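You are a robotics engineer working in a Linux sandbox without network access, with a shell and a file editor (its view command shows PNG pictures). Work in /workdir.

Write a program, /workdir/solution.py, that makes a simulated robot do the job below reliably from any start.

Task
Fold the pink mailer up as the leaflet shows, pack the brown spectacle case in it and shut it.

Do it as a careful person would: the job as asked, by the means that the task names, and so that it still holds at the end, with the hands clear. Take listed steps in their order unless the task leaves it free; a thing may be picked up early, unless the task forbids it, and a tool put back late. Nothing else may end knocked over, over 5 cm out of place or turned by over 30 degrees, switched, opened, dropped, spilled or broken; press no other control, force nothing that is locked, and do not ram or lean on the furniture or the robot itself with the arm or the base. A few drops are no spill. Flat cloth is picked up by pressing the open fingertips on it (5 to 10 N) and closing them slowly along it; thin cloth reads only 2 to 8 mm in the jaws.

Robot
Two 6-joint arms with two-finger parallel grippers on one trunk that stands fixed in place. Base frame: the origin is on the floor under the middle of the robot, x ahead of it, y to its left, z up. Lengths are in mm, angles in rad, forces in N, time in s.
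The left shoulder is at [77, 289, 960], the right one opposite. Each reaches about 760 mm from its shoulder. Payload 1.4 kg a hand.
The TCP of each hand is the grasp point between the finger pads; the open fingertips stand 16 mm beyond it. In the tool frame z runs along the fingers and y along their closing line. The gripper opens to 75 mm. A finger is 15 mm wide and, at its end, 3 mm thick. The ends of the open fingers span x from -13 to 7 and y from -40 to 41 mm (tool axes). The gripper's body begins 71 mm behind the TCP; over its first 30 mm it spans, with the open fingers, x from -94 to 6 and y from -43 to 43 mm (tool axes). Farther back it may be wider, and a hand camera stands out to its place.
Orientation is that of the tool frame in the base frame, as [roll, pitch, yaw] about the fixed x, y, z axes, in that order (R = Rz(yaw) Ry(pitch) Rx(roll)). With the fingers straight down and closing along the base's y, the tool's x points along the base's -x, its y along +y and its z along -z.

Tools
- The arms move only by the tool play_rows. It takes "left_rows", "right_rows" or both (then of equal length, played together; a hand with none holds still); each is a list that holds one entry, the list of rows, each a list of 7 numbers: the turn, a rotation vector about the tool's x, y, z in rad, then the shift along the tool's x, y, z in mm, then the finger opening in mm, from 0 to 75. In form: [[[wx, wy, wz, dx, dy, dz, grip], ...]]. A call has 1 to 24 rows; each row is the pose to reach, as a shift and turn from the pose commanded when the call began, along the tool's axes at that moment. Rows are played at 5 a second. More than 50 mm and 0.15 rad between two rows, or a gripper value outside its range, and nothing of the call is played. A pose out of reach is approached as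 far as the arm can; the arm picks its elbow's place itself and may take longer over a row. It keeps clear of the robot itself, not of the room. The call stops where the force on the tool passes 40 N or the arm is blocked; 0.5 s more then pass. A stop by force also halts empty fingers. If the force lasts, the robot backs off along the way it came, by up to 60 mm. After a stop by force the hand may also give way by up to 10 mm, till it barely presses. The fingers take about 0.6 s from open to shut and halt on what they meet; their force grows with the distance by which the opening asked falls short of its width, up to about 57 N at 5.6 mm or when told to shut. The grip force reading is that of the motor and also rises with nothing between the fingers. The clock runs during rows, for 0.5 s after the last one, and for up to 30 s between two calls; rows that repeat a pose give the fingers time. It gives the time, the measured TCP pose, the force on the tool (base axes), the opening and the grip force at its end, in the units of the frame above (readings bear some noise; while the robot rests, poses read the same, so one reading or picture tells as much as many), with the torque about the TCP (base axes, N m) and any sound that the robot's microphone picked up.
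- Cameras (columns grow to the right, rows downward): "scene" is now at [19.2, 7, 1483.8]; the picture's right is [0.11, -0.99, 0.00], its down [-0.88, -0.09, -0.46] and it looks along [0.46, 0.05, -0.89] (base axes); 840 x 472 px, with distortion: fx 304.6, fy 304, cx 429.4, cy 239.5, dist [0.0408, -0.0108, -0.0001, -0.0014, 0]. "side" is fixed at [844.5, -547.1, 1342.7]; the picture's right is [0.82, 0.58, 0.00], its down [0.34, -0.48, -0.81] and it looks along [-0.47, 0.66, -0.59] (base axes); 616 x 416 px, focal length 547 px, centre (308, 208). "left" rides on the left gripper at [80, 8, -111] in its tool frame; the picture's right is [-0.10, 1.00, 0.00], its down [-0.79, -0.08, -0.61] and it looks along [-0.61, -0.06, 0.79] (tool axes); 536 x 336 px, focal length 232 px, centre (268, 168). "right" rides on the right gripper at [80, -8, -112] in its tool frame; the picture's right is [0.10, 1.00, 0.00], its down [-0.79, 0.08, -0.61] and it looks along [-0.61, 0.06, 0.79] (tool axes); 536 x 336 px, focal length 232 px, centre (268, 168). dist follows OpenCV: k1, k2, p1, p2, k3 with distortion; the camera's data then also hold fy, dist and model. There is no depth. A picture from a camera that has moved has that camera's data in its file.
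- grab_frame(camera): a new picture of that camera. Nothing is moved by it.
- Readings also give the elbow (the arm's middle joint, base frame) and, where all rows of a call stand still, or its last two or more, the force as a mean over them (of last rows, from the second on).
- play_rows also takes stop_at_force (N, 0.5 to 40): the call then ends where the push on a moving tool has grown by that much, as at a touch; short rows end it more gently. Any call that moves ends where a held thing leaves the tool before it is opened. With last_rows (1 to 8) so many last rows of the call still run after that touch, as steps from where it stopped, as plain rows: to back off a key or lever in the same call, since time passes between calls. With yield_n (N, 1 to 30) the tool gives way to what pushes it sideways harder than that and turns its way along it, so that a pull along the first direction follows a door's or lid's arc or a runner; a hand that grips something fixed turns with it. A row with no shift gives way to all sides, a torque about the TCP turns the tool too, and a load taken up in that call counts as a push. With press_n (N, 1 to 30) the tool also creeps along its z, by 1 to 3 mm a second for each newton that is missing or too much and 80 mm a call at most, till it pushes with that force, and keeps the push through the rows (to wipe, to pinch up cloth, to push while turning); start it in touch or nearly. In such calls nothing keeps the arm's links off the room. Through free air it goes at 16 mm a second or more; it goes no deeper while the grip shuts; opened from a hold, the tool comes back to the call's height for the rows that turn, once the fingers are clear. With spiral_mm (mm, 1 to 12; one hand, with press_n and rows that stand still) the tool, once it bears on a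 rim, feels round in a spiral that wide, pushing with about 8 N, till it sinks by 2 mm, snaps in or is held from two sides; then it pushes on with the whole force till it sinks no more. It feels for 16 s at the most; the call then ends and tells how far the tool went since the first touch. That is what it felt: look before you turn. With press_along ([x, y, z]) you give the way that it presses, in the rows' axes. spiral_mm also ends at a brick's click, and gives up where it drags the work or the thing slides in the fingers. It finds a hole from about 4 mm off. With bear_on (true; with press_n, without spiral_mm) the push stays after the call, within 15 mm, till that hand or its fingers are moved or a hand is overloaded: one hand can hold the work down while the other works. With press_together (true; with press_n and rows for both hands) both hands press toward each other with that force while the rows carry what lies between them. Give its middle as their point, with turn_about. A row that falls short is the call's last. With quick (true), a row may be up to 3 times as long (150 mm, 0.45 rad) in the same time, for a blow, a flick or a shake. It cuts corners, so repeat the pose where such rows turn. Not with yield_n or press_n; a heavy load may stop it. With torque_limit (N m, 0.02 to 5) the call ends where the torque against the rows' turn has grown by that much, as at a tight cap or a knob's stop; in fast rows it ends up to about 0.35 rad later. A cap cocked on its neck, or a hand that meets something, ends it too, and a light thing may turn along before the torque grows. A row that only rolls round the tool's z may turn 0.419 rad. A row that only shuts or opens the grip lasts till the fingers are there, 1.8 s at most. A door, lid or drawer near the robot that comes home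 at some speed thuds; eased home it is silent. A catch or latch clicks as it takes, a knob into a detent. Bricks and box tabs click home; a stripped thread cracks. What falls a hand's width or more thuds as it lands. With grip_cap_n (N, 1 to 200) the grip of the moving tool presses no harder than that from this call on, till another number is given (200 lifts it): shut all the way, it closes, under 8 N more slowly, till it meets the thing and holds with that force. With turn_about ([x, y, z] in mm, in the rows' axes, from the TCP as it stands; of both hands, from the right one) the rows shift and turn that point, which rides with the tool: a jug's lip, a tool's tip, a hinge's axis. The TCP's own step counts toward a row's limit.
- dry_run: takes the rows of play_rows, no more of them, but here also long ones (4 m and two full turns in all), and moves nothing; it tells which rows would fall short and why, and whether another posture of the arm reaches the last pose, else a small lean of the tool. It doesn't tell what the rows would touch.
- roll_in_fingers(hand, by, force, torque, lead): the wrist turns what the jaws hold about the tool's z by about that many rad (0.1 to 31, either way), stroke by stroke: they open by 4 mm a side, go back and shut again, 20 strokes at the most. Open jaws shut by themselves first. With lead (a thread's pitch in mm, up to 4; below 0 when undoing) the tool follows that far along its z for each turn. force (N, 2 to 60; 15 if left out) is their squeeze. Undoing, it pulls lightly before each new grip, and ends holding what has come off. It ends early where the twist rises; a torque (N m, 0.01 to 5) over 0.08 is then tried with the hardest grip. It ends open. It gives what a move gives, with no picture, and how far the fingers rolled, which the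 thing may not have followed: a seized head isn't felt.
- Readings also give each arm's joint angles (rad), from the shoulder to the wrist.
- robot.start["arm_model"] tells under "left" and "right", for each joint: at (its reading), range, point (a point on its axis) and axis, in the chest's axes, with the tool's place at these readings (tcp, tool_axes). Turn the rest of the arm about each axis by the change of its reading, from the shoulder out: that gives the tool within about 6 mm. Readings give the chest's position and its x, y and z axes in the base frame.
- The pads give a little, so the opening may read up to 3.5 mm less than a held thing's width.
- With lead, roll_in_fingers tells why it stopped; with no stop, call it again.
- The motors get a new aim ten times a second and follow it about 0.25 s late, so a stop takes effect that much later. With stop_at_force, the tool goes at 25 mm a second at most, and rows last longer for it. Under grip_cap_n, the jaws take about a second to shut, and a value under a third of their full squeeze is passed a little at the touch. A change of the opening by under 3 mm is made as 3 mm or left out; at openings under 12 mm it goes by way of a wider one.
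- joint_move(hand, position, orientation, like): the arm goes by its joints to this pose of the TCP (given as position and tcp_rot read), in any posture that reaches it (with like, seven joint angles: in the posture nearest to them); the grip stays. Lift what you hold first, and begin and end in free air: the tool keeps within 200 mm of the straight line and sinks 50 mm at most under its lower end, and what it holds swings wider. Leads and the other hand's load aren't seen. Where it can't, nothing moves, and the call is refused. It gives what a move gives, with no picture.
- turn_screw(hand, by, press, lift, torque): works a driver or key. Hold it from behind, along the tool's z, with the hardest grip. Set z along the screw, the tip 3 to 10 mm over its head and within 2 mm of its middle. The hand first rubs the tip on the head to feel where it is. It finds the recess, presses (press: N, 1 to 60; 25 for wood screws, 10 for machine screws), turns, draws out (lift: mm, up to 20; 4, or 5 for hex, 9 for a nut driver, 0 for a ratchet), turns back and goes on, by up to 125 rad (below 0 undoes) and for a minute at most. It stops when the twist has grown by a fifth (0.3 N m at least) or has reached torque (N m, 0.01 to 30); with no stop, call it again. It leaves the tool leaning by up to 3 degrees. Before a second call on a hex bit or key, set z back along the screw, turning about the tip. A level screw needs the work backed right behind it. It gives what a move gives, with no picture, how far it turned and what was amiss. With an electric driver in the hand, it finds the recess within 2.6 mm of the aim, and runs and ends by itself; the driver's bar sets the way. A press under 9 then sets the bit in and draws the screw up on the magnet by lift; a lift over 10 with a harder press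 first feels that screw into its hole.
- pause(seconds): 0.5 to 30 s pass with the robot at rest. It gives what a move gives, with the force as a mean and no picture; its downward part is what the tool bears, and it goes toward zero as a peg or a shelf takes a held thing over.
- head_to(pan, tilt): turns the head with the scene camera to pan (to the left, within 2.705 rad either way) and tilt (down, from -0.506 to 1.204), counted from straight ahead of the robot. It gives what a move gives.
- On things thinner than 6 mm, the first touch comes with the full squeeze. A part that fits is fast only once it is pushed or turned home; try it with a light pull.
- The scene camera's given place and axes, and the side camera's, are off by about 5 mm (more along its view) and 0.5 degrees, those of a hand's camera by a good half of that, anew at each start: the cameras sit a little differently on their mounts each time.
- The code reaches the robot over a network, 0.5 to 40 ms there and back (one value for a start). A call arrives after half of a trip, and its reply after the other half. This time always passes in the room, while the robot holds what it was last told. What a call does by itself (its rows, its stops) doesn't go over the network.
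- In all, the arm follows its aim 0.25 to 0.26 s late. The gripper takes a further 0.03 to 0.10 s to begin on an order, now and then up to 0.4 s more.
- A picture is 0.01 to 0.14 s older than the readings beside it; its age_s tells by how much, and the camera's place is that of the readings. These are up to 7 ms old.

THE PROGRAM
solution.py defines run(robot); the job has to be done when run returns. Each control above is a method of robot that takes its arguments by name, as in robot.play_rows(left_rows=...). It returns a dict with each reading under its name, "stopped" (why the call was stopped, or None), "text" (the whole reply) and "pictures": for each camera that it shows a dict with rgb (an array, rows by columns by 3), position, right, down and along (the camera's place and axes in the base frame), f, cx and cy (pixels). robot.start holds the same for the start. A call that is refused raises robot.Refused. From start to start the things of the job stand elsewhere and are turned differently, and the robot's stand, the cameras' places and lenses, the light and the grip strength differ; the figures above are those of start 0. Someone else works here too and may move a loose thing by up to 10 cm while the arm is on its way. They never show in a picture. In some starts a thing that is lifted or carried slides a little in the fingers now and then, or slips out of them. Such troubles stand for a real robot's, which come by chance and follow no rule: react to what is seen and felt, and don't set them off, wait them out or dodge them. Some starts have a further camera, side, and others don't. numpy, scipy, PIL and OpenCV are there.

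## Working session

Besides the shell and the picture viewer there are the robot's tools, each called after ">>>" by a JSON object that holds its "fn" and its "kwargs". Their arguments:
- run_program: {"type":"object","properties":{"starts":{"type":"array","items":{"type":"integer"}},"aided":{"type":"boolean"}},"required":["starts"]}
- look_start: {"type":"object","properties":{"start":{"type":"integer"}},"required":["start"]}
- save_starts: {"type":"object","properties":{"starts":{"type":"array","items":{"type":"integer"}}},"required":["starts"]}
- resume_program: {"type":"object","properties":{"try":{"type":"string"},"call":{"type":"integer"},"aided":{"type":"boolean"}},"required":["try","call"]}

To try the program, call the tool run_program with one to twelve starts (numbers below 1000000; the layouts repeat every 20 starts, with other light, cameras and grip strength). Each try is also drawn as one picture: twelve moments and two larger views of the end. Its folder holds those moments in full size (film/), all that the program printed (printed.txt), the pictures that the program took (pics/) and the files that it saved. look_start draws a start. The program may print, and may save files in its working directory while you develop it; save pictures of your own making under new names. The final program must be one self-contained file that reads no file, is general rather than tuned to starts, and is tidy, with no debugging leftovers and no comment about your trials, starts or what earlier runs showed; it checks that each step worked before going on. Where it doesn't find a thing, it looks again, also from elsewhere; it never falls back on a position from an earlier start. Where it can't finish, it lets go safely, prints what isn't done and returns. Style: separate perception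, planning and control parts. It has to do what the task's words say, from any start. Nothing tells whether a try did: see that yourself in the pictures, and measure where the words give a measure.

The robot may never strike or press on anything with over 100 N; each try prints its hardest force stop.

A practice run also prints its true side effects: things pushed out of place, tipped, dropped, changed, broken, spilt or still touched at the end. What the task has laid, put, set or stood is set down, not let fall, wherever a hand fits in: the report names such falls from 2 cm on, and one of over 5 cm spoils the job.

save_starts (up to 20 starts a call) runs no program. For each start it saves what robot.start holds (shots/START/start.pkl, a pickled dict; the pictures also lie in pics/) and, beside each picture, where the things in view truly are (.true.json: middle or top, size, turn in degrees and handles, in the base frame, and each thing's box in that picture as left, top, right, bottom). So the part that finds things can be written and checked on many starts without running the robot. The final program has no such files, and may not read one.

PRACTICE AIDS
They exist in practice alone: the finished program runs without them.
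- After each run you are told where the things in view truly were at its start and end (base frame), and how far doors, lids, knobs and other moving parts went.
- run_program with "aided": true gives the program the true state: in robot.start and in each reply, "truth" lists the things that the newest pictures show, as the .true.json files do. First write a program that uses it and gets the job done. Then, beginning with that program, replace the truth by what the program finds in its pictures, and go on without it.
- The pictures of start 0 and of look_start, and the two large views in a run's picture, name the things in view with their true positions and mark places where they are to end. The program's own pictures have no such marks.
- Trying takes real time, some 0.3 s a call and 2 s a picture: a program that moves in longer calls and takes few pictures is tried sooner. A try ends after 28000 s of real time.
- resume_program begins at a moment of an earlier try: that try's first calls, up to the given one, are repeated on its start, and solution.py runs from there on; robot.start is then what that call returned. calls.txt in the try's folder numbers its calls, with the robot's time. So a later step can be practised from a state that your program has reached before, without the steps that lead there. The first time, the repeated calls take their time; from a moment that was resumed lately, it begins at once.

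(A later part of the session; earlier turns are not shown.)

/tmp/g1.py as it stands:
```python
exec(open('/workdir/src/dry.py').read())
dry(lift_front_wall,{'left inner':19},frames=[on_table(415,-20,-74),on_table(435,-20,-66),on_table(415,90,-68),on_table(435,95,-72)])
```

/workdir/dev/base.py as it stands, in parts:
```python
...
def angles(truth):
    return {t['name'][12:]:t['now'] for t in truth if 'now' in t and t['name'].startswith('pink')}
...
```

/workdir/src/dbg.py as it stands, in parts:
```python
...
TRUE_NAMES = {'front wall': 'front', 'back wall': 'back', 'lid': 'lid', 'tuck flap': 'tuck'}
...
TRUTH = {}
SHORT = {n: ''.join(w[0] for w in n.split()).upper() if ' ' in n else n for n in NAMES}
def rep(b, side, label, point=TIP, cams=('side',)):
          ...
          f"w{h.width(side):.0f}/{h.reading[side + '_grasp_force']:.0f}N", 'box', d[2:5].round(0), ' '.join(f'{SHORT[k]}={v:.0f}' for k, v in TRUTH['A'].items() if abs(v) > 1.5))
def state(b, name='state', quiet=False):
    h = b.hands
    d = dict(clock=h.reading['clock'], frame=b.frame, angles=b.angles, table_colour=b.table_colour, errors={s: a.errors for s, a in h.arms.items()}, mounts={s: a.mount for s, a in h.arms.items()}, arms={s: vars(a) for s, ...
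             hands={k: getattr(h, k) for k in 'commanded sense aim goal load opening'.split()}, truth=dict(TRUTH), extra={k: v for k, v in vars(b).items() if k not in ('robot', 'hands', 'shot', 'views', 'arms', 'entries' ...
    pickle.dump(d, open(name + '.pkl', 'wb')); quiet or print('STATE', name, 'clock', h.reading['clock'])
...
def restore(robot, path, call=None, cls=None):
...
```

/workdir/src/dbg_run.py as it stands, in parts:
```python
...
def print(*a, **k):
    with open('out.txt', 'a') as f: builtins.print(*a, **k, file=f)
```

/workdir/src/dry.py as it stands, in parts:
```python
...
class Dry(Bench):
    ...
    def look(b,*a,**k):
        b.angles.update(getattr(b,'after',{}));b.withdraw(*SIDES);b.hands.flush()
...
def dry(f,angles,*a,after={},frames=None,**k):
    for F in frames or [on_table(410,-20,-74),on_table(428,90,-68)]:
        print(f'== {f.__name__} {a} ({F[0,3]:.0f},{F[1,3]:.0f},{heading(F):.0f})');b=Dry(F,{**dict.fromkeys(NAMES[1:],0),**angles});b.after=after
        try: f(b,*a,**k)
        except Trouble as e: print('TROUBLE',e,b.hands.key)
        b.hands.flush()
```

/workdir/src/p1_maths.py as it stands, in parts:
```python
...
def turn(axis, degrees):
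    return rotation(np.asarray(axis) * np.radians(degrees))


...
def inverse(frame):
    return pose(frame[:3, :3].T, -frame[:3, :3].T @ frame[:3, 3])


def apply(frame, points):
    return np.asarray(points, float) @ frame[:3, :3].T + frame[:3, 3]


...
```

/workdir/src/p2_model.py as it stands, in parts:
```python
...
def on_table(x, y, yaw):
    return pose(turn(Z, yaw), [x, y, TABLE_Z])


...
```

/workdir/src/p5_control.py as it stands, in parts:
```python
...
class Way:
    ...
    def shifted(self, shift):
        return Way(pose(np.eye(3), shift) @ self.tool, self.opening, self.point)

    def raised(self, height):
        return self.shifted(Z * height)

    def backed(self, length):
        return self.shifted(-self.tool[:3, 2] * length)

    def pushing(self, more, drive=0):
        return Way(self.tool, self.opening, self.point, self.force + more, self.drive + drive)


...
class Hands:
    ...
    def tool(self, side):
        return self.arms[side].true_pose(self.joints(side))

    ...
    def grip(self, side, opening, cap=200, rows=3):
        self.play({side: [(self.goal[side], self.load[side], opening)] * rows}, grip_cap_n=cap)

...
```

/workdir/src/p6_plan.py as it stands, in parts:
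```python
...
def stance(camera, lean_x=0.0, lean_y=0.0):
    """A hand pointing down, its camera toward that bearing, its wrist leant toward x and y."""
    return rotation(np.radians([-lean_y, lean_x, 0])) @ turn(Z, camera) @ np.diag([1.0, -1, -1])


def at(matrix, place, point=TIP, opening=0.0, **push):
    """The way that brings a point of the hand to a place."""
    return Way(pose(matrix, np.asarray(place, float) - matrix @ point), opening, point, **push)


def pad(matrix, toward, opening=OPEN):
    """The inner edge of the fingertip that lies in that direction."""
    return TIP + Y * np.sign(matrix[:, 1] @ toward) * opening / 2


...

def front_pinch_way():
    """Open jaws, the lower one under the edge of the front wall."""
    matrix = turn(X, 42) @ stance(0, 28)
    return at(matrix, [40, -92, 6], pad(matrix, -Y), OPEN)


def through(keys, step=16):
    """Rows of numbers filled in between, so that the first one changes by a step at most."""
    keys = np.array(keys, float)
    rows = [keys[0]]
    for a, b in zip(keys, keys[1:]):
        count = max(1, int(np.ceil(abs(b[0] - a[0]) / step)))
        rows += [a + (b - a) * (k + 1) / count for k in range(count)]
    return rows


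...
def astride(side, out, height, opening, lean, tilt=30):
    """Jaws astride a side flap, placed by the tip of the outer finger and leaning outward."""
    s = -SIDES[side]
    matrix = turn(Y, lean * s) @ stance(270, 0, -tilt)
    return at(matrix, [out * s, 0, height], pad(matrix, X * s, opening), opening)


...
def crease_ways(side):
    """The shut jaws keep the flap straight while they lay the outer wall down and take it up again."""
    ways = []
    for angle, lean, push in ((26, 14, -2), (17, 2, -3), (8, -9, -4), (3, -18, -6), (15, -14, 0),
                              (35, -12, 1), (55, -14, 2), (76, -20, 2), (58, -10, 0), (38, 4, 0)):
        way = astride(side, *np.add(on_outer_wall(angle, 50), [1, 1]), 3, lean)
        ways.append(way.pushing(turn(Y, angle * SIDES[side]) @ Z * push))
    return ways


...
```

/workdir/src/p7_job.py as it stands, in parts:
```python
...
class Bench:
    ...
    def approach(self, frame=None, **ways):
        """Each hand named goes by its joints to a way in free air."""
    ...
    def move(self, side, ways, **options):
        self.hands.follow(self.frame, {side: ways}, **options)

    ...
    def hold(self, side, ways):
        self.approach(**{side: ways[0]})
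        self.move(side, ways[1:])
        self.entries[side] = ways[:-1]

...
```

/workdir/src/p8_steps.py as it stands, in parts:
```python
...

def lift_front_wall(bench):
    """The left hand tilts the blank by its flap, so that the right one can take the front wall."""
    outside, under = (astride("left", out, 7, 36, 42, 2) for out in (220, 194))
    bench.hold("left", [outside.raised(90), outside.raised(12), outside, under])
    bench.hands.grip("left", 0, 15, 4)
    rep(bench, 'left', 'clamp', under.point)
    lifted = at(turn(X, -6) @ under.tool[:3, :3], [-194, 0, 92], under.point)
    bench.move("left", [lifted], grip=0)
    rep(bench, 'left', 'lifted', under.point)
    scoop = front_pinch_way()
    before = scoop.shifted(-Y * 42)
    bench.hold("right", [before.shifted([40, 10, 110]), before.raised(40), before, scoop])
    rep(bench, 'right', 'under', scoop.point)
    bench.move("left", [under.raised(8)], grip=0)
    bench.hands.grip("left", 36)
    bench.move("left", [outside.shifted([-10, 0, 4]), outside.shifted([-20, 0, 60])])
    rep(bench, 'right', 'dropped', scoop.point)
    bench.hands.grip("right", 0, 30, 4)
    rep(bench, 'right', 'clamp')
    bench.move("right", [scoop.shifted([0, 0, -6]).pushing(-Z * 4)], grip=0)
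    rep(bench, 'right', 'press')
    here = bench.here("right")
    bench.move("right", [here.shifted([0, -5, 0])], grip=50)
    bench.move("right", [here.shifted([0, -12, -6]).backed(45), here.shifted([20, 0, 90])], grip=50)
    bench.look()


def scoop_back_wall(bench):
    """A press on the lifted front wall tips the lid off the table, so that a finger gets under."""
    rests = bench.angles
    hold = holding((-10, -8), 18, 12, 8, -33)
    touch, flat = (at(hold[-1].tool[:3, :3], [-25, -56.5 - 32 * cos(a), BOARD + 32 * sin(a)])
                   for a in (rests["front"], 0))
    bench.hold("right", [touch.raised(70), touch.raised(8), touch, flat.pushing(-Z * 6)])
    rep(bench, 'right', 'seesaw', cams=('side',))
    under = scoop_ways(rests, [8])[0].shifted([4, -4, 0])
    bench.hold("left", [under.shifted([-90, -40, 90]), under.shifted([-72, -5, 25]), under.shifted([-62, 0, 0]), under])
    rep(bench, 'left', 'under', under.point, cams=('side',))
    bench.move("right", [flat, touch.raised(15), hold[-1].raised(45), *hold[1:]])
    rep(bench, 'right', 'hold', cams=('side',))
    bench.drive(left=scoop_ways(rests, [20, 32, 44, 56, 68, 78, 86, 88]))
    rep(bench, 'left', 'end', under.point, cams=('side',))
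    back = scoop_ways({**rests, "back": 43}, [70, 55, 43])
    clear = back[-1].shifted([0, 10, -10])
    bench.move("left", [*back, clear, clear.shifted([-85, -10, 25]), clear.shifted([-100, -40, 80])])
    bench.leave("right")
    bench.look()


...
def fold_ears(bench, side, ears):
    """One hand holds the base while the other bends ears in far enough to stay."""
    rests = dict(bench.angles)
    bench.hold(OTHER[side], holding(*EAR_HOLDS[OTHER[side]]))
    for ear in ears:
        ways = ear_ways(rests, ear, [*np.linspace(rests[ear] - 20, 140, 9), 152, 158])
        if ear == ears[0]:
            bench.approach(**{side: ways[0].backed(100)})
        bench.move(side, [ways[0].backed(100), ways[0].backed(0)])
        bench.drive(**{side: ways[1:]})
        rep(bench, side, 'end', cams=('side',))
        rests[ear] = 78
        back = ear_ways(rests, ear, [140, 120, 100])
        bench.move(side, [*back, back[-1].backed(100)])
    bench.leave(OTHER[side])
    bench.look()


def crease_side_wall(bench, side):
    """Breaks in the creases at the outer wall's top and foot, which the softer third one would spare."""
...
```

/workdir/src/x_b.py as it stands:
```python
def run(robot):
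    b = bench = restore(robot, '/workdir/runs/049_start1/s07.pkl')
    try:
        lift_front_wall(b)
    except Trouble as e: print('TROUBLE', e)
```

View /tmp/a.png

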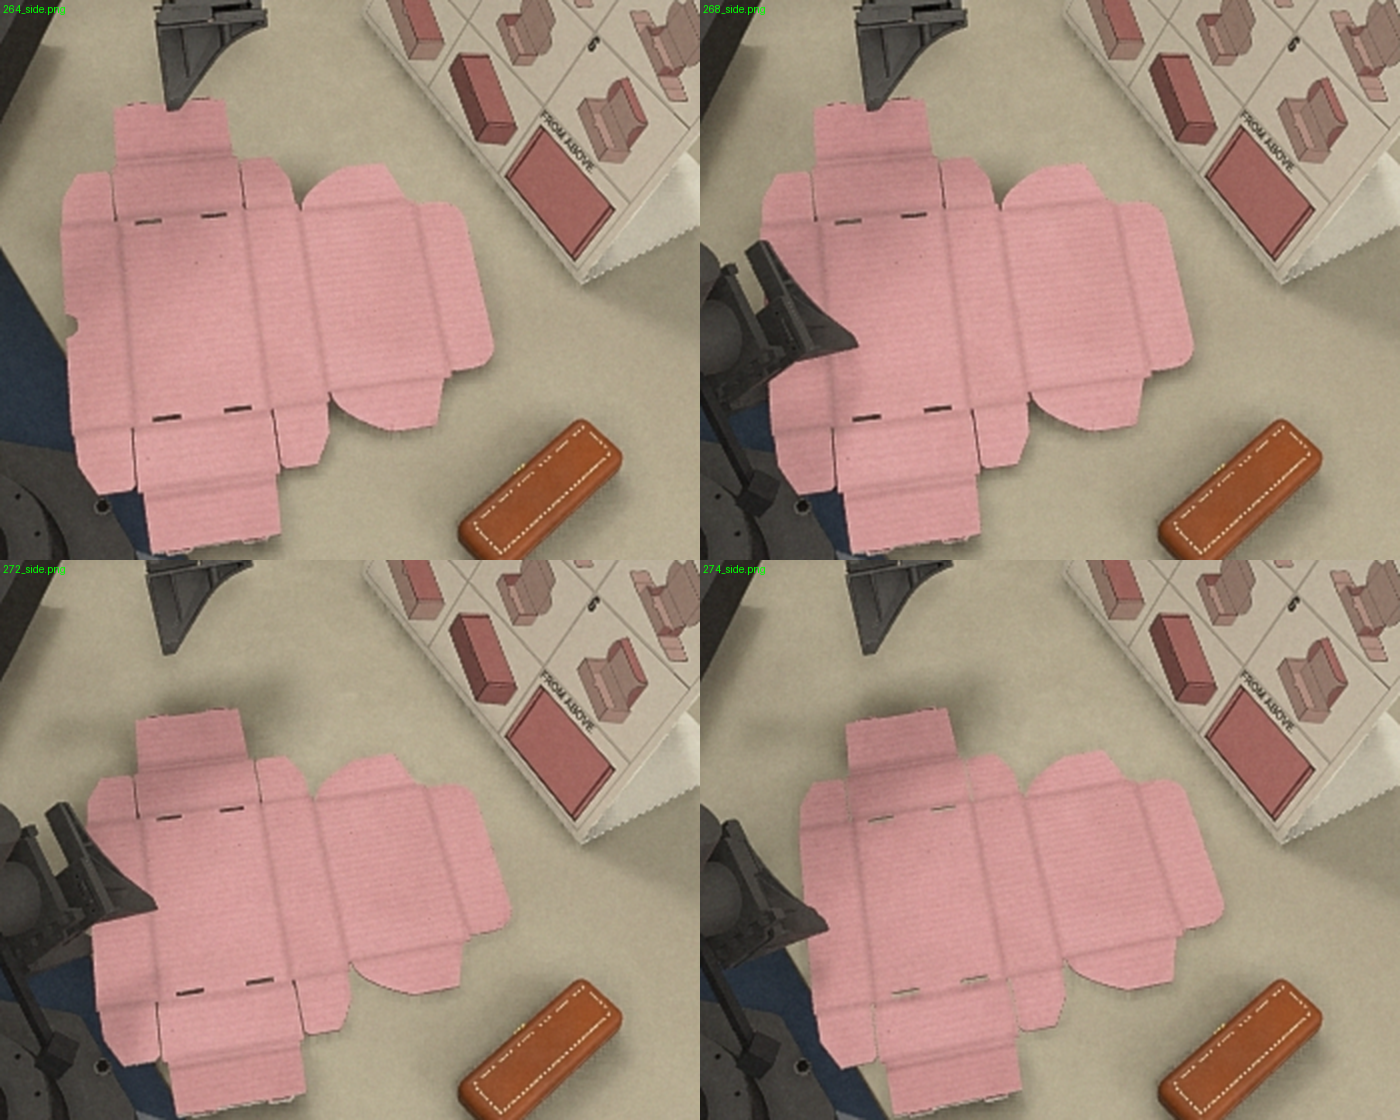

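```bash
cd /workdir/src; python3 - <<'EOF'
s=open('p8_steps.py').read()
a=s.index('def lift_front_wall'); b=s.index('def scoop_back_wall')
s=s[:a]+'''def lift_front_wall(bench):
    """The left hand tilts the blank by its flap, so that the right one can take the front wall."""
    outside, under, lifted, lowered = flap_lift_ways()
    bench.hold("left", [outside.raised(90), outside.raised(12), outside, under])
    bench.hands.grip("left", 0, 15, 2)
    rep(bench, 'left', 'clamp', under.point)
    bench.move("left", [lifted], grip=0)
    rep(bench, 'left', 'lifted', under.point); zs(bench)
    before, astride_it, *closing = front_pinch_ways()
    bench.hold("right", [before.shifted([40, 15, 110]), before.raised(40), before, astride_it])
    rep(bench, 'right', 'under', before.point); zs(bench)
    bench.move("left", [lowered], grip=0)
    rep(bench, 'right', 'lowered', before.point); zs(bench)
    bench.move("right", closing, grip_cap_n=30)
    rep(bench, 'right', 'clamp'); zs(bench)
    bench.move("left", [under.raised(8)], grip=0)
    bench.hands.grip("left", 36, rows=1)
    bench.move("left", [outside.shifted([-10, 0, 4]), outside.shifted([-20, 0, 60])])
    rep(bench, 'right', 'dropped'); zs(bench)
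    bench.move("right", [closing[-1].pushing(-Z * 4)])
    rep(bench, 'right', 'press'); zs(bench)
    bench.move("right", [*closing[-2::-1], astride_it, before, before.shifted([40, 15, 110])], grip_cap_n=200)
    bench.look()


'''+s[b:]
open('p8_steps.py','w').write(s)
s=open('p6_plan.py').read()
a=s.index('def front_pinch_way'); b=s.index('def through')
s=s[:a]+'''def flap_lift_ways():
    """Jaws outside the left flap and over it, then with the blank tilted a lot and a little."""
    outside, under = (astride("left", out, 7, 30, 45, 2) for out in (220, 194))
    return [outside, under] + [at(turn(X, -tilt) @ under.tool[:3, :3], [-out, 0, height], under.point)
                               for tilt, out, height in ((6, 190, 110), (4, 197, 50))]


def front_pinch_ways():
    """Jaws that slide over the lifted front wall and shut on it, bending it up."""
    matrix = turn(X, 42) @ stance(0, 30)
    return [at(matrix, [28, y, z], pad(matrix, -Y, opening), opening) for y, z, opening in
            ((-130, 7, 62), (-90, 6, 62), (-90, 6, 45), (-89, 7, 30), (-80, 13, 15), (-68, 22, 0))]


'''+s[b:]
open('p6_plan.py','w').write(s)
s=open('dbg.py').read()
s=s.replace("def state(b,","""def zs(b):
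    t = b.robot.grab_frame(camera='scene')['truth']
    print('    z', {SHORT[TRUE_NAMES[x['name'][12:]]]: apply(inverse(b.frame), apply(TRUTH['off'], x['centre'])).round(0).tolist() for x in t if x['name'][12:] in ('front wall', 'right front ear', 'left front ear', 'lid')})
def state(b,""")
open('dbg.py','w').write(s)
EOF
echo "def zs(b): pass" >> dry.py
./mk x_b.py; python3 /tmp/g1.py | grep -v 'l:LI'
```

```text
== lift_front_wall () (415,-20,-74)
  lift_front_wall:84 n29 rlim=6@25 rbeam=-2@25
  lift_front_wall:88 n4 rbeam=1@3
  lift_front_wall:94 n2 rbeam=8@1
  lift_front_wall:96 n19 rlim=6@11 rbeam=-2@9
  lift_front_wall:97 n25 llim=5@25 rlim=3@25
== lift_front_wall () (435,-20,-66)
  lift_front_wall:84 n27 rlim=11@23 rbeam=16@23
  lift_front_wall:96 n19 rlim=11@9 rbeam=16@9
  lift_front_wall:97 n21 llim=5@21
== lift_front_wall () (415,90,-68)
  lift_front_wall:84 n32 rbeam=-1@28
  lift_front_wall:88 n4 rbeam=18@3
  lift_front_wall:90 n3 lbeam=19@3
  lift_front_wall:96 n19 rbeam=-1@9
  lift_front_wall:97 n21 llim=9@21
== lift_front_wall () (435,95,-72)
  lift_front_wall:84 n32 rbeam=5@28
  lift_front_wall:96 n19 rbeam=5@9
  lift_front_wall:97 n21 llim=8@21
```

>>> {"fn": "resume_program", "kwargs": {"try": "049_start1", "call": 215, "aided": true}}

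```text
start 1: the program ran to its end; ended at 402 s after 32 calls; force stops 0; side effects: none; picture: runs/055_start1/film.png
truly, at the start (base frame, mm): pink mailer middle [473.0, 84.0, 741.0], turned -68.0 degrees; brown spectacle case middle [722.0, -31.0, 756.0], turned -129.0 degrees; pink mailer inside top [477.0, 85.0, 743.0], turned -68.0 degrees; pink mailer left front ear middle [354.0, 165.0, 741.0], turned to -0.0 degrees (shut 90.0, open 0.0); pink mailer left outer wall middle [428.0, 199.0, 741.0], turned to -0.0 degrees (shut 90.0, open 0.0); pink mailer left wall top middle [417.0, 226.0, 741.0], turned to 0.0 degrees (shut 90.0, open 0.0); pink mailer left inner wall middle [407.0, 252.0, 741.0], turned to 0.0 degrees (shut 90.0, open 0.0); pink mailer front wall middle [397.0, 54.0, 741.0], turned to 0.0 degrees (shut 90.0, open 0.0); pink mailer left back ear middle [505.0, 225.0, 741.0], turned to 0.0 degrees (shut 90.0, open 0.0); pink mailer right front ear middle [442.0, -57.0, 741.0], turned to -0.0 degrees (shut 90.0, open 0.0); pink mailer back wall middle [550.0, 114.0, 741.0], turned to -0.0 degrees (shut 90.0, open 0.0); pink mailer left lid wing middle [587.0, 242.0, 741.0], turned to 0.0 degrees (shut 90.0, open 0.0); pink mailer right outer wall middle [519.0, -31.0, 741.0], turned to -0.0 degrees (shut 90.0, open 0.0); pink mailer right wall top middle [529.0, -58.0, 741.0], turned to 0.0 degrees (shut 90.0, open 0.0); pink mailer right inner wall middle [540.0, -85.0, 741.0], turned to 0.0 degrees (shut 90.0, open 0.0); pink mailer lid middle [624.0, 144.0, 741.0], turned to -0.0 degrees (shut 90.0, open 0.0)
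truly, at the end (base frame, mm): pink mailer middle [413.0, 76.0, 741.0], turned -68.0 degrees; brown spectacle case middle [722.0, -30.0, 756.0], turned -129.0 degrees; pink mailer inside top [417.0, 78.0, 743.0], turned -68.0 degrees; pink mailer right front ear middle [385.0, -64.0, 750.0], turned to 0.1 degrees (shut 90.0, open 0.0); pink mailer right inner wall middle [480.0, -91.0, 750.0], turned to 19.8 degrees (shut 90.0, open 0.0); pink mailer right wall top middle [470.0, -66.0, 742.0], turned to -0.0 degrees (shut 90.0, open 0.0); pink mailer right outer wall middle [460.0, -39.0, 742.0], turned to 0.3 degrees (shut 90.0, open 0.0); pink mailer left inner wall middle [347.0, 242.0, 752.0], turned to 21.3 degrees (shut 90.0, open 0.0); pink mailer left front ear middle [296.0, 158.0, 750.0], turned to 0.0 degrees (shut 90.0, open 0.0); pink mailer left wall top middle [357.0, 218.0, 742.0], turned to 1.2 degrees (shut 90.0, open 0.0); pink mailer left outer wall middle [367.0, 191.0, 742.0], turned to 0.5 degrees (shut 90.0, open 0.0); pink mailer right back ear middle [533.0, -5.0, 742.0], turned to 1.0 degrees (shut 90.0, open 0.0); pink mailer front wall middle [339.0, 46.0, 751.0], turned to 20.9 degrees (shut 90.0, open 0.0); pink mailer left back ear middle [444.0, 217.0, 742.0], turned to 0.4 degrees (shut 90.0, open 0.0); pink mailer back wall middle [490.0, 107.0, 742.0], turned to 0.2 degrees (shut 90.0, open 0.0); pink mailer left lid wing middle [526.0, 235.0, 742.0], turned to 0.3 degrees (shut 90.0, open 0.0)
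truly, parts that move: pink mailer left front ear turns from 90 (shut) to 0 (open) degrees: -0 at the start, -0 to -0 on the way, 0 at the end; pink mailer left outer wall turns from 90 (shut) to 0 (open) degrees: -0 at the start, -0.1 to 4.5 on the way, 0.5 at the end; pink mailer left wall top turns from 90 (shut) to 0 (open) degrees: 0 at the start, -0.1 to 5.9 on the way, 1.2 at the end; pink mailer left inner wall turns from 90 (shut) to 0 (open) degrees: 0 at the start, 0 to 37.9 on the way, 21.3 at the end; pink mailer front wall turns from 90 (shut) to 0 (open) degrees: 0 at the start, 0 to 44.3 on the way, 20.9 at the end; pink mailer left back ear turns from 90 (shut) to 0 (open) degrees: 0 at the start, 0 to 0.4 on the way, 0.4 at the end; pink mailer right front ear turns from 90 (shut) to 0 (open) degrees: -0 at the start, -0 to 0.1 on the way, 0.1 at the end; pink mailer back wall turns from 90 (shut) to 0 (open) degrees: -0 at the start, -0 to 3.3 on the way, 0.2 at the end
```

```bash
/workdir/last
```

```text
/workdir/runs/055_start1
clamp   l t373 tip [-189.   -0.   15.] err [ 5. -0.  8.] rot 2 f [-1. -1.  2.] w2/18N box [-1.  8.  0.] LI=37 LT=4 RI=20
lifted  l t375 tip [-190.    1.  110.] err [-0.  1. -0.] rot 1 f [ 0. -1. -1.] w2/18N box [-2. -2. -6.] LI=24 LT=2 LO=3 RI=20
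    z {'LFE': [-118.0, -81.0, 89.0], 'front': [-3.0, -87.0, 58.0], 'lid': [2.0, 157.0, 37.0], 'RFE': [113.0, -91.0, 27.0]}
under   r t383 tip [ 27. -90.   5.] err [-1.  0. -1.] rot 0 f [ 0. -0. -0.] w62/0N box [-2. -2. -6.] LI=23 LT=2 LO=3 lid=47 RI=20
    z {'front': [-3.0, -87.0, 56.0], 'RFE': [111.0, -91.0, 23.0], 'LFE': [-119.0, -82.0, 89.0]}
lowered r t385 tip [ 27. -90.   5.] err [-1. -0. -1.] rot 0 f [ 0. -1.  0.] w62/0N box [-1. -1. -3.] LI=32 LT=5 LO=4 lid=13 RI=20
    z {'front': [-1.0, -84.0, 28.0], 'RFE': [118.0, -84.0, 21.0], 'LFE': [-121.0, -82.0, 34.0]}
clamp   r t386 tip [ 27. -74.  16.] err [-1. -6. -6.] rot 2 f [-0. -1. -1.] w32/0N box [ 0. -1.  3.] LI=31 LT=5 LO=4 front=4 lid=14 RI=20
    z {'front': [0.0, -78.0, 27.0], 'RFE': [119.0, -76.0, 21.0], 'LFE': [-119.0, -77.0, 34.0]}
dropped r t391 tip [ 28. -64.  25.] err [-0.  4.  3.] rot 1 f [ 0. -1.  0.] w3/29N box [ 1. -0.  8.] LI=21 front=42 back=3 lid=-5 RI=20
    z {'front': [2.0, -66.0, 28.0], 'RFE': [121.0, -65.0, 27.0], 'LFE': [-118.0, -67.0, 28.0]}
press   r t392 tip [ 30. -67.  21.] err [ 2.  1. -1.] rot 1 f [-1.  1.  1.] w3/30N box [1. 1. 5.] LI=21 front=43 back=3 lid=-5 RI=20
    z {'front': [2.0, -69.0, 25.0], 'RFE': [121.0, -66.0, 25.0], 'LFE': [-117.0, -69.0, 25.0]}
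LOOK8 call 247 t402 at 420,77,-68 moved [0. 4. 4.] vs [ 0.  0. -0.] 0.89 LI=21 front=21 RI=20
```

```bash
cd /workdir/src; python3 - <<'EOF'
s=open('p8_steps.py').read()
a=s.index('def lift_front_wall'); b=s.index('def scoop_back_wall')
s=s[:a]+'''def lift_front_wall(bench):
    """The left hand tilts the blank by its flap, so that the right one can take the front wall."""
    outside, under, lifted, lowered = flap_lift_ways()
    bench.hold("left", [outside.raised(90), outside.raised(12), outside, under])
    bench.hands.grip("left", 0, 15, 2)
    bench.move("left", [lifted], grip=0)
    pinch = front_pinch_ways()
    bench.hold("right", [pinch[0].backed(110), pinch[0]])
    rep(bench, 'right', 'under', pinch[0].point); zs(bench)
    bench.move("left", [lowered], grip=0)
    bench.move("right", pinch[1:], grip_cap_n=200)
    bench.hands.grip("right", 0, 30, 2)
    rep(bench, 'right', 'clamp')
    bench.move("left", [under.raised(8)], grip=0)
    bench.hands.grip("left", 36, rows=1)
    bench.move("left", [outside.shifted([-10, 0, 4]), outside.shifted([-20, 0, 60])])
    bench.move("right", [pinch[-1].pushing(-Z * 4)])
    rep(bench, 'right', 'press')
    bench.move("right", [*pinch[-2::-1], pinch[0].backed(110)], grip_cap_n=200)
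    bench.look()


'''+s[b:]
open('p8_steps.py','w').write(s)
s=open('p6_plan.py').read()
s=s.replace('''            ((-130, 7, 62), (-90, 6, 62), (-90, 6, 45)''','''            ((-91, 6, 62), (-90, 6, 45)''').replace("turn(X, 42) @ stance(0, 30)","turn(X, 40) @ stance(0, 30)")
open('p6_plan.py','w').write(s)
EOF
python3 /tmp/g1.py | grep -v 'l:LI'
```

```text
== lift_front_wall () (415,-20,-74)
  lift_front_wall:82 n27 rlim=4@17 rbeam=18@27
  lift_front_wall:85 n4 rbeam=7@3
  lift_front_wall:86 n2 rbeam=15@1
  lift_front_wall:91 n2 rbeam=15@1
  lift_front_wall:93 n15 rlim=4@15 rbeam=4@3
  lift_front_wall:94 n28 llim=5@28 rlim=3@28
== lift_front_wall () (435,-20,-66)
  lift_front_wall:94 n24 llim=5@24
== lift_front_wall () (415,90,-68)
  lift_front_wall:88 n3 lbeam=19@3
  lift_front_wall:93 n15 rbeam=19@3
  lift_front_wall:94 n24 llim=9@24
== lift_front_wall () (435,95,-72)
  lift_front_wall:94 n24 llim=8@24
```

```bash
cd /workdir; cat runs/046_start0/out.txt | tail -22; cat > /tmp/g3.py <<'EOF'
exec(open('/workdir/src/dry.py').read())
A={'front':88,'back':76,'left inner':19,'right inner':19,'left front ear':-37,'right front ear':-37}
fr=[on_table(420,-20,-72),on_table(428,90,-68)]
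dry(fold_ears,A,'left',['left back ear','left front ear'],frames=fr)
A.update({'left back ear':80,'left front ear':80})
dry(fold_ears,A,'right',['right back ear','right front ear'],frames=fr)
EOF
python3 /tmp/g3.py
```

```text
  r [  62. -105.   13.] err [ 0.  2. -1.] F3+0 box [ 0. -0.  0.] RO=1 front=21
  r [ 63. -99.  26.] err [1. 3. 1.] F3-0 box [ 0. -0.  0.] front=37
  r [ 64. -97.  32.] err [ 2. -3. -4.] F3+1 box [ 0. -0.  0.] front=42
  r [ 64. -90.  39.] err [ 2. -5. -5.] F4+2 box [ 0. -0.  0.] front=52
  r [ 60. -59.  44.] err [-2. 10.  7.] F5-0 box [ 0. -0.  0.] front=88
  r [ 62. -53.  45.] err [0. 7. 5.] F6-2 box [ 0. -0.  0.] front=97
  r [ 62. -47.  43.] err [-0.  4.  4.] F7-3 box [ 0. -0.  0.] front=106
  r [ 62. -37.  38.] err [0. 4. 2.] F8-3 box [ 0. -0.  0.] front=120
  r [ 62. -30.  32.] err [-0.  3.  0.] F9-4 box [ 0. -0.  0.] front=133
  r [ 61. -27.  29.] err [-1.  1.  2.] F10-4 box [ 0. -0.  0.] LFE=-5 RFE=-5 front=138
  r [ 61. -26.  26.] err [-1. -1.  3.] F10-3 box [ 0. -0.  0.] LFE=-15 RFE=-15 front=142
  r [ 62. -24.  23.] err [-0. -2.  5.] F11-2 box [ 0. -0.  0.] LFE=-24 RFE=-24 front=146
  r [ 62. -23.  19.] err [-0. -3.  5.] F11-1 box [ 0. -0.  0.] LFE=-39 RFE=-39 front=150
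  r [ 60. -22.  12.] err [-2. -3.  2.] F12-0 box [ 0. -0.  0.] LFE=-72 RFE=-71 front=159
  r [ 61. -22.  11.] err [-1. -3.  4.] F12+1 box [ 0. -0.  0.] LFE=-76 front=160
  r [ 61. -22.  11.] err [-1. -4.  5.] F12+2 box [ 0. -0.  0.] 
end     r t477 tip [ 60. -17.  19.] err [-1. -4.  5.] rot 2 f [  2. -11.  22.] w19/0N box [ 0. -0.  0.] LI=17 LFE=-76 RI=20 RFE=-70 LBE=-3 front=160 RBE=-3 back=76
LOOK10 call 303 t489 at 414,-15,-76 moved [-0. -0. -0.] vs [-0. -0. -0.] 0.73 LI=17 LFE=-76 RI=20 RFE=-37 LBE=-3 front=90 RBE=-3 back=76
== fold_ears ('left', ['left back ear', 'left front ear']) (420,-20,-72)
  fold_ears:161 n36 llim=5@1 rlim=5@15
  fold_ears:167 n31 l:lid=7@31 l:LBE=-5@7 l:LW=4@16
  fold_ears:171 n15 l:LBE=-6@5 l:LW=6@5
  fold_ears:166 n19 llim=3@19 lbeam=7@19 l:LFE=-5@19
  fold_ears:167 n44 llim=4@1 lbeam=7@1 l:front=2@44 l:LI=5@22 l:LFE=-8@7 l:LBE=-1@35 l:LW=-1@37
  fold_ears:171 n15 l:front=4@1 l:LFE=-6@5 l:LBE=4@5 l:LW=-2@5
  fold_ears:173 n18 llim=5@18 rlim=1@18
== fold_ears ('left', ['left back ear', 'left front ear']) (428,90,-68)
  fold_ears:161 n27 llim=8@1
  fold_ears:167 n31 l:lid=7@31 l:LBE=-5@7 l:LW=4@16
  fold_ears:171 n15 l:LBE=-6@5 l:LW=6@5
  fold_ears:166 n19 llim=7@13 lbeam=10@19 l:LFE=-5@19
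  fold_ears:167 n44 llim=8@10 lbeam=11@1 l:front=2@44 l:LI=5@22 l:LFE=-8@7 l:LBE=-1@35 l:LW=-1@37
  fold_ears:171 n15 l:front=4@1 l:LFE=-6@5 l:LBE=4@5 l:LW=-2@5
  fold_ears:173 n15 llim=8@15 rlim=11@15
== fold_ears ('right', ['right back ear', 'right front ear']) (420,-20,-72)
  fold_ears:161 n34 rlim=2@1 llim=10@14
  fold_ears:165 n18 rlim=11@1
  fold_ears:166 n10 rtab=11@10
  fold_ears:167 n31 r:RI=6@3 r:RBE=-5@6 r:RW=4@28
  fold_ears:171 n15 r:RBE=-8@3 r:RW=3@3
  fold_ears:166 n18 r:RFE=-7@18
  fold_ears:167 n38 r:front=4@38 r:RFE=-8@1 r:RBE=-1@32 r:RW=0@35
  fold_ears:171 n14 r:RFE=-10@1 r:RBE=-2@5 r:RW=0@1
  fold_ears:173 n9 llim=5@9 rlim=1@9
== fold_ears ('right', ['right back ear', 'right front ear']) (428,90,-68)
  fold_ears:161 n33 rlim=10@13
  fold_ears:165 n20 rlim=11@1
  fold_ears:166 n10 rtab=11@10
  fold_ears:167 n31 r:RI=6@3 r:RBE=-5@6 r:RW=4@28
  fold_ears:171 n15 r:RBE=-8@3 r:RW=3@3
  fold_ears:166 n18 r:RFE=-7@18
  fold_ears:167 n38 r:front=4@38 r:RFE=-8@1 r:RBE=-1@32 r:RW=0@35
  fold_ears:171 n14 r:RFE=-10@1 r:RBE=-2@5 r:RW=0@1
  fold_ears:173 n8 llim=8@8 rlim=11@8
```

```bash
cd /workdir; grep -n "def roll_up_ways" -A28 runs/042_start0/solution.py; cat runs/042_start0/out.txt | cut -c1-170 | tail -32; cat runs/047_start0/out.txt | cut -c1-170 | tail -20;  cat runs/048_start0/out.txt | cut -c1-170 | tail -20
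```

```text
1071:def roll_up_ways(rests, side):
1072-    """The back of the inner finger pushes the side flap's edge up and in, until it's nearly level."""
1073-    names, s = [f"{side} {part}" for part in ("outer", "top", "inner")], -SIDES[side]
1074-    first, ways = np.array([rests[name] for name in names]), []
1075-    for total, *angles in through([(20, 0, 0, 20), (48, 1, 6, 41), (90, 24, 13, 53), (135, 60, 13, 62),
1076-                                   (160, 80, 13, 67)], 14):
1077-        matrix = blend(total, [30, 90, 135], (270, 0, -8), (270, 8 * s, -28), (270, 25 * s, -30))
1078-        way = rolling(rests, dict(zip(names, np.maximum(angles, first))), names[2],
1079-                      np.array([206.5 * s, 0]), matrix, 60, depth=21, back=True)
1080-        ways.append(way.raised(max(0, 4 - apply(way.tool, TIP)[2])).pushing(way.force, way.drive))
1081-    return ways
1082-
1083-
1084-def astride(side, out, height, opening, lean, press=0, along=0):
1085-    """Jaws astride a side wall, placed by the tip of the outer finger."""
1086-    s = -SIDES[side]
1087-    matrix = turn(Y, lean * s) @ stance(270, 0, -30)
1088-    return at(matrix, [out * s, along, height], pad(matrix, X * s, opening), opening,
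1089-              force=-Z * press, drive=-Z)
1090-
1091-
1092-def roll_over_ways(side):
1093-    """The outer finger backs the outer wall while the inner one takes the inner wall down."""
1094-    return [astride(side, *row) for row in (
1095-        (120, 44, 52, 26, 1), (109, 45, 44, 26, 1), (100.5, 46, 38, 26, 1), (100.5, 42, 37, 17, 3),
1096-        (100.5, 36, 33, 10, 4), (100.5, 29, 27, 4, 4), (100.5, 24, 23, 0, 3))]
1097-
1098-
1099-def crimp_way(side, press, brace):
  r [78.  0. 70.] err [-1.  0. -0.] F1-1 box [ 0. -1.  0.] RI=70 RFE=88 RO=83 RBE=88
  r [121.  -0.  42.] err [ 1. -0. -2.] F1-0 box [ 0. -1.  0.] RI=74 RFE=89 RT=4 RO=87 RBE=89
  r [111.  -1.  42.] err [ 2. -1. -3.] F1-1 box [ 0. -1.  0.] RI=79 RT=5 RO=89
  r [102.  -1.  44.] err [ 1. -1. -2.] F1-1 box [ 0. -1.  0.] RI=81
  r [102.  -1.  40.] err [ 1. -1. -2.] F3-1 box [ 0. -1.  0.] RI=95 RT=7 RO=90 RBE=90
  r [100.  -1.  34.] err [-0. -1. -2.] F4-2 box [ 0. -1.  0.] RI=114 RT=9 RO=90
  r [99. -1. 30.] err [-2. -1.  1.] F4-2 box [ 0. -1.  0.] RI=129
  r [100.  -1.  29.] err [-1. -1.  5.] F3-1 box [ 0. -1.  0.] RI=130 RT=18 RO=90 back=80 lid=-0
down    r t687 tip [88. -1. 29.] err [-1. -1.  5.] rot 1 f [ 1. -4.  7.] w22/4N box [ 0. -1.  0.] LI=17 LFE=84 RI=130 RFE=90 LBE=83 RT=18 RO=90 front=83 RBE=90 back=80
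squeeze r t690 tip [94. -0. 28.] err [ 5. -0.  4.] rot 1 f [ 3. -5.  6.] w8/43N box [ 0. -1.  0.] LI=17 LFE=84 RI=123 RFE=90 LBE=82 RT=55 RO=91 front=84 RBE=90 back=80
crimp   r t694 tip [103. -29.  22.] err [ 4.  1. -5.] rot 1 f [1. 2. 4.] w30/2N box [-2.  0. -3.] LI=17 LFE=81 RI=93 RFE=88 LBE=77 RT=32 RO=80 front=87 RBE=88 back=84
STATE mid clock 697.7
calls 441
ready   r t702 tip [103. -30.  22.] err [ 3.  0. -5.] rot 1 f [1. 1. 3.] w30/1N box [-2. -0. -4.] LI=17 LFE=80 RI=94 RFE=88 LBE=76 RT=32 RO=80 front=83 RBE=88 back=83
  l [61. 17. 43.] err [-1. -1. -1.] F0+0 box [-2. -0. -4.] RI=98 RO=82
  r [102. -31.  19.] err [ 3. -1. -8.] F10+1 box [-2. -0. -4.] 
  l [65. 14. 33.] err [-0. -4. -2.] F2-0 box [-2.  1. -5.] RI=101 RO=83
  r [101. -33.  17.] err [  1.  -3. -10.] F14+1 box [-2.  1. -5.] 
  !! t707 ['stopped in row 2 (right hand): the held thing left the tool; the commanded pose is now the measured one']
  l [75. 17. 29.] err [ 4. -1.  1.] F3-1 box [-6. -1.  1.] RI=107 RFE=89 RT=42 RO=87 RBE=89
  r [ 97. -43.   8.] err [ -2. -13. -19.] F18+0 box [-6. -1.  1.] 
  l [77. 17. 27.] err [-1. -1.  5.] F4-0 box [-6. -1.  1.] RI=111 RT=41
  r [ 96. -43.   8.] err [ -4. -13. -19.] F21-0 box [-6. -1.  1.] 
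  l [83. 18. 28.] err [-0. -0.  8.] F6-0 box [-6.  0.  2.] RI=120 RT=38 RO=89
  r [ 95. -44.   8.] err [ -4. -14. -19.] F23-1 box [-6.  0.  2.] 
  l [98. 20. 36.] err [10.  2. 18.] F9-3 box [-9.  4.  5.] RI=123 RT=40 RO=90
  r [ 96. -45.   7.] err [ -4. -15. -20.] F23-2 box [-9.  4.  5.] 
  l [112.  24.  48.] err [25.  6. 31.] F12-8 box [-12.   9.  10.] RI=113 RT=43 RO=88
  r [ 97. -47.   6.] err [ -2. -17. -21.] F24-3 box [-12.   9.  10.] 
latched r t711 tip [ 97. -47.   6.] err [ -2. -17. -21.] rot 6 f [ 5.  2. 17.] w29/11N box [-13.   9.  11.] LI=17 LFE=80 RI=112 RFE=89 LBE=76 RT=44 RO=88 front=84 RBE=89 
alone   r t714 tip [ 98. -53.  -2.] err [ -2. -23. -29.] rot 7 f [-6.  3.  7.] w30/6N box [-10.  10.   1.] LI=17 LFE=80 LO=-4 RI=111 RFE=89 LBE=76 RT=44 RO=88 front=84 RB
LOOK14 call 464 t723 at 400,-22,-83 moved [ -7.   3. -15.] vs [-0.  2.  0.] 0.89 LI=18 LFE=29 RI=73 RFE=83 LBE=76 RT=25 RO=58 front=79 RBE=80 back=76
  r [98.  0. 41.] err [-2.  0.  3.] F2+0 box [ 1. -0.  2.] RI=41 RFE=100 RT=60 RO=92 RBE=102 back=76
      ('l', array([374.,  34., 758.]), array([-1., -1., 19.])) ('r', array([ 420., -115.,  791.]), array([-3., -4.,  8.]))
  r [97.  1. 38.] err [-3.  1.  8.] F3+2 box [ 1. -0.  2.] RI=71 RT=52 RBE=99
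      ('l', array([374.,  34., 758.]), array([-1.,  0., 18.])) ('r', array([ 421., -118.,  790.]), array([-6., -4., 16.]))
  r [97.  1. 37.] err [-3.  1. 13.] F3+4 box [ 1. -0.  2.] RI=94 RFE=95 RT=46 RO=92 RBE=95
      ('l', array([374.,  34., 758.]), array([-1.,  0., 19.])) ('r', array([ 421., -118.,  789.]), array([-5., -4., 15.]))
squeeze r t701 tip [125.   1.  36.] err [-2.  1. 12.] rot 0 f [ 3. -5. 15.] w20/7N box [ 1. -0.  2.] LI=17 LFE=74 RI=100 RFE=94 LBE=74 RT=45 RO=91 front=78 RBE=94 back=77
      ('l', array([374.,  34., 758.]), array([-1.,  0., 18.])) ('r', array([ 422., -120.,  789.]), array([-5., -4., 14.]))
squeeze r t703 tip [126.   1.  36.] err [-1.  1. 12.] rot 0 f [ 3. -5. 14.] w17/20N box [ 1. -0.  2.] LI=17 LFE=74 RI=108 RFE=93 LBE=74 RT=43 RO=91 front=78 RBE=93 back=7
STATE sq clock 702.7
441
      ('l', array([374.,  34., 758.]), array([-1.,  1., 21.])) ('r', array([ 421., -121.,  789.]), array([ 1., -0.,  6.]))
wipe    r t704 tip [128.   0.  35.] err [ 1. -1. -1.] rot 0 f [1. 1. 6.] w17/12N box [ 1. -0.  2.] LI=17 LFE=74 RI=108 RFE=93 LBE=74 RT=43 RO=91 front=78 RBE=93 back=78
      ('l', array([374.,  34., 758.]), array([-0.,  1., 20.])) ('r', array([ 419., -122.,  788.]), array([ 0., -1., 15.]))
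wipe    r t705 tip [128.  -3.  34.] err [ 2. -4. -2.] rot 1 f [ 1.  0. 15.] w16/9N box [ 1. -0.  2.] LI=17 LFE=74 RI=109 RFE=92 LBE=74 RT=45 RO=91 front=79 RBE=93 back=79
      ('l', array([374.,  34., 758.]), array([-1.,  1., 20.])) ('r', array([ 415., -123.,  783.]), array([ 1., -1., 21.]))
wipe    r t706 tip [129.  -6.  29.] err [ 2. -8. -7.] rot 2 f [ 2.  1. 21.] w16/9N box [ 1. -0.  2.] LI=17 LFE=74 RI=109 RFE=92 LBE=74 RT=48 RO=91 front=79 RBE=92 back=79
      ('l', array([374.,  34., 758.]), array([-2.,  1., 22.])) ('r', array([ 422., -122.,  782.]), array([ 0., -1., -1.]))
      ('l', array([374.,  34., 758.]), array([-1., -0., 20.])) ('r', array([ 421., -121.,  781.]), array([0., 0., 1.]))
open    r t710 tip [128.   0.  29.] err [-1.  7. -0.] rot 2 f [-0.  1.  1.] w30/1N box [ 1. -0.  2.] LI=17 LFE=74 RI=93 RFE=89 LBE=74 RT=55 RO=88 front=80 RBE=89 back=80
clamp   l t684 tip [-96.   3.  24.] err [ 1.  1. -1.] rot 0 f [-1.  1.  0.] w0/0N box [ 1. -0.  2.] LI=17 LFE=74 RI=12 RFE=83 LBE=74 RT=42 RO=33 front=78 RBE=80 back=77
wiped   l t687 tip [-110.  -12.    1.] err [-14. -14.  -1.] rot 4 f [-2. -1. 23.] w0/0N box [ 1. -0.  2.] LI=17 LFE=50 RI=12 RFE=83 LBE=74 RT=42 RO=33 front=78 RBE=80 bac
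  r [128.   0.  31.] err [-4.  0.  3.] F2-1 box [ 1. -0.  2.] LFE=52 LO=2 RO=44 front=77 back=75 lid=4
  r [124.   1.  36.] err [ 1.  1. -0.] F2-1 box [ 1. -0.  2.] LFE=53 LO=3 RO=47 back=74 lid=6
  r [116.   1.  41.] err [ 3.  1. -1.] F2-0 box [ 1. -0.  2.] RO=61
  r [102.   1.  44.] err [ 2.  1. -0.] F2+0 box [ 1. -0.  2.] RFE=88 RO=84 RBE=87 back=75 lid=2
  r [101.   1.  49.] err [1. 1. 2.] F1+1 box [ 1. -0.  2.] LFE=50 LO=-0 RI=11 RFE=89 RT=30 RO=87 RBE=89 back=74 lid=1
  !! t700 ['stopped in row 2 (right hand): the held thing left the tool; the commanded pose is now the measured one']
  r [97.  7. 55.] err [-3.  7.  9.] F1+3 box [ 1. -5.  4.] LFE=54 RI=19 RFE=85 RT=65 RO=74 RBE=84 back=75 lid=-1
  r [96.  7. 53.] err [-4.  7.  9.] F1+4 box [ 1. -5.  4.] RI=22 RT=74
  r [95.  6. 54.] err [-5.  6. 16.] F2+4 box [ 1. -5.  4.] RBE=85 lid=-1
  r [92.  7. 54.] err [-8.  7. 24.] F3+4 box [ 1. -5.  4.] RI=26 RFE=86 RT=72 RO=78 RBE=91
  r [88.  6. 52.] err [-12.   6.  28.] F3+4 box [ 1. -5.  4.] RFE=91 RO=82 RBE=100
squeeze r t708 tip [115.   9.  51.] err [-12.   9.  27.] rot 3 f [  2. -10.  25.] w0/44N box [ 1. -5.  4.] LI=17 LFE=52 RI=21 RFE=114 LBE=74 RT=71 RO=94 front=80 RBE=122 
squeeze r t710 tip [115.   9.  51.] err [-12.   9.  27.] rot 3 f [ 2. -8. 24.] w0/44N box [ 1. -5.  4.] LI=17 LFE=52 RI=21 RFE=114 LBE=74 RT=72 RO=94 front=80 RBE=122 bac
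STATE sq clock 709.8
447
wipe    r t711 tip [114.   8.  51.] err [-1. -1. -0.] rot 0 f [1. 0. 9.] w0/44N box [ 1. -5.  4.] LI=17 LFE=52 RI=21 RFE=114 LBE=74 RT=72 RO=94 front=80 RBE=122 back=80
wipe    r t712 tip [114.   5.  50.] err [-1. -3. -1.] rot 1 f [ 1. -0. 17.] w0/44N box [ 1. -5.  4.] LI=17 LFE=52 RI=21 RFE=114 LBE=74 RT=72 RO=94 front=80 RBE=122 back=8
open    r t715 tip [112.   9.  54.] err [-2.  4.  4.] rot 1 f [ 1. -0.  2.] w30/0N box [ 1. -5.  4.] LI=17 LFE=52 RI=25 RFE=88 LBE=74 RT=71 RO=83 front=79 RBE=88 back=78 
```

```bash
cd /workdir/src; python3 - <<'EOF'
s=open('p8_steps.py').read()
s=s.replace('''        if ear == ears[0]:
            bench.approach(**{side: ways[0].backed(100)})
        bench.move(side, [ways[0].backed(100), ways[0].backed(0)])
''','''        above = ways[0].backed(100) if "back" in ear else ways[0].raised(70)
        if ear == ears[0]:
            bench.approach(**{side: above})
        bench.move(side, [above, ways[0].backed(0)])
''')
s=s.replace("np.linspace(rests[ear] - 20, 140, 9), 152, 158]","np.linspace(rests[ear] - 25, 140, 10), 152, 158]")
open('p8_steps.py','w').write(s)
s=open('p6_plan.py').read()
s=s.replace("(35, -12, 1), (55, -14, 2), (76, -20, 2), (58, -10, 0), (38, 4, 0)):","(35, -12, 1), (52, -12, 2), (64, -12, 2), (50, -4, 0), (34, 8, 0)):")
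open('p6_plan.py','w').write(s)
EOF
cat > x_b.py <<'EOF'
def run(robot):
    b = bench = restore(robot, '/workdir/runs/046_start0/s10.pkl')
    try:
        TRUTH['verbose'] = 0
        b.angles['left front ear'] = -37
        fold_ears(b, 'left', ['left back ear', 'left front ear'])
        fold_ears(b, 'right', ['right back ear', 'right front ear'])
        crease_side_wall(b, 'right')
    except Trouble as e: print('TROUBLE', e)
EOF
./mk x_b.py;  python3 /tmp/g3.py | grep FE
```

```text
  fold_ears:167 n17 llim=3@17 lbeam=10@17 l:LFE=-7@17
  fold_ears:168 n45 llim=4@1 lbeam=8@9 l:front=2@45 l:LI=5@21 l:LFE=-9@5 l:LBE=-2@37 l:LW=1@39
  fold_ears:172 n15 l:front=4@1 l:LFE=-6@5 l:LBE=4@5 l:LW=-2@5
  fold_ears:167 n17 llim=12@17 lbeam=13@17 l:LFE=-7@17
  fold_ears:168 n45 llim=8@9 lbeam=11@9 l:front=2@45 l:LI=5@21 l:LFE=-9@5 l:LBE=-2@37 l:LW=1@39
  fold_ears:172 n15 l:front=4@1 l:LFE=-6@5 l:LBE=4@5 l:LW=-2@5
  fold_ears:167 n17 r:RFE=-3@17
  fold_ears:168 n43 r:front=4@43 r:RFE=-7@7 r:RBE=-2@35 r:RW=0@38
  fold_ears:172 n14 r:RFE=-10@1 r:RBE=-2@5 r:RW=0@1
  fold_ears:167 n17 r:RFE=-3@17
  fold_ears:168 n43 r:front=4@43 r:RFE=-7@7 r:RBE=-2@35 r:RW=0@38
  fold_ears:172 n14 r:RFE=-10@1 r:RBE=-2@5 r:RW=0@1
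```

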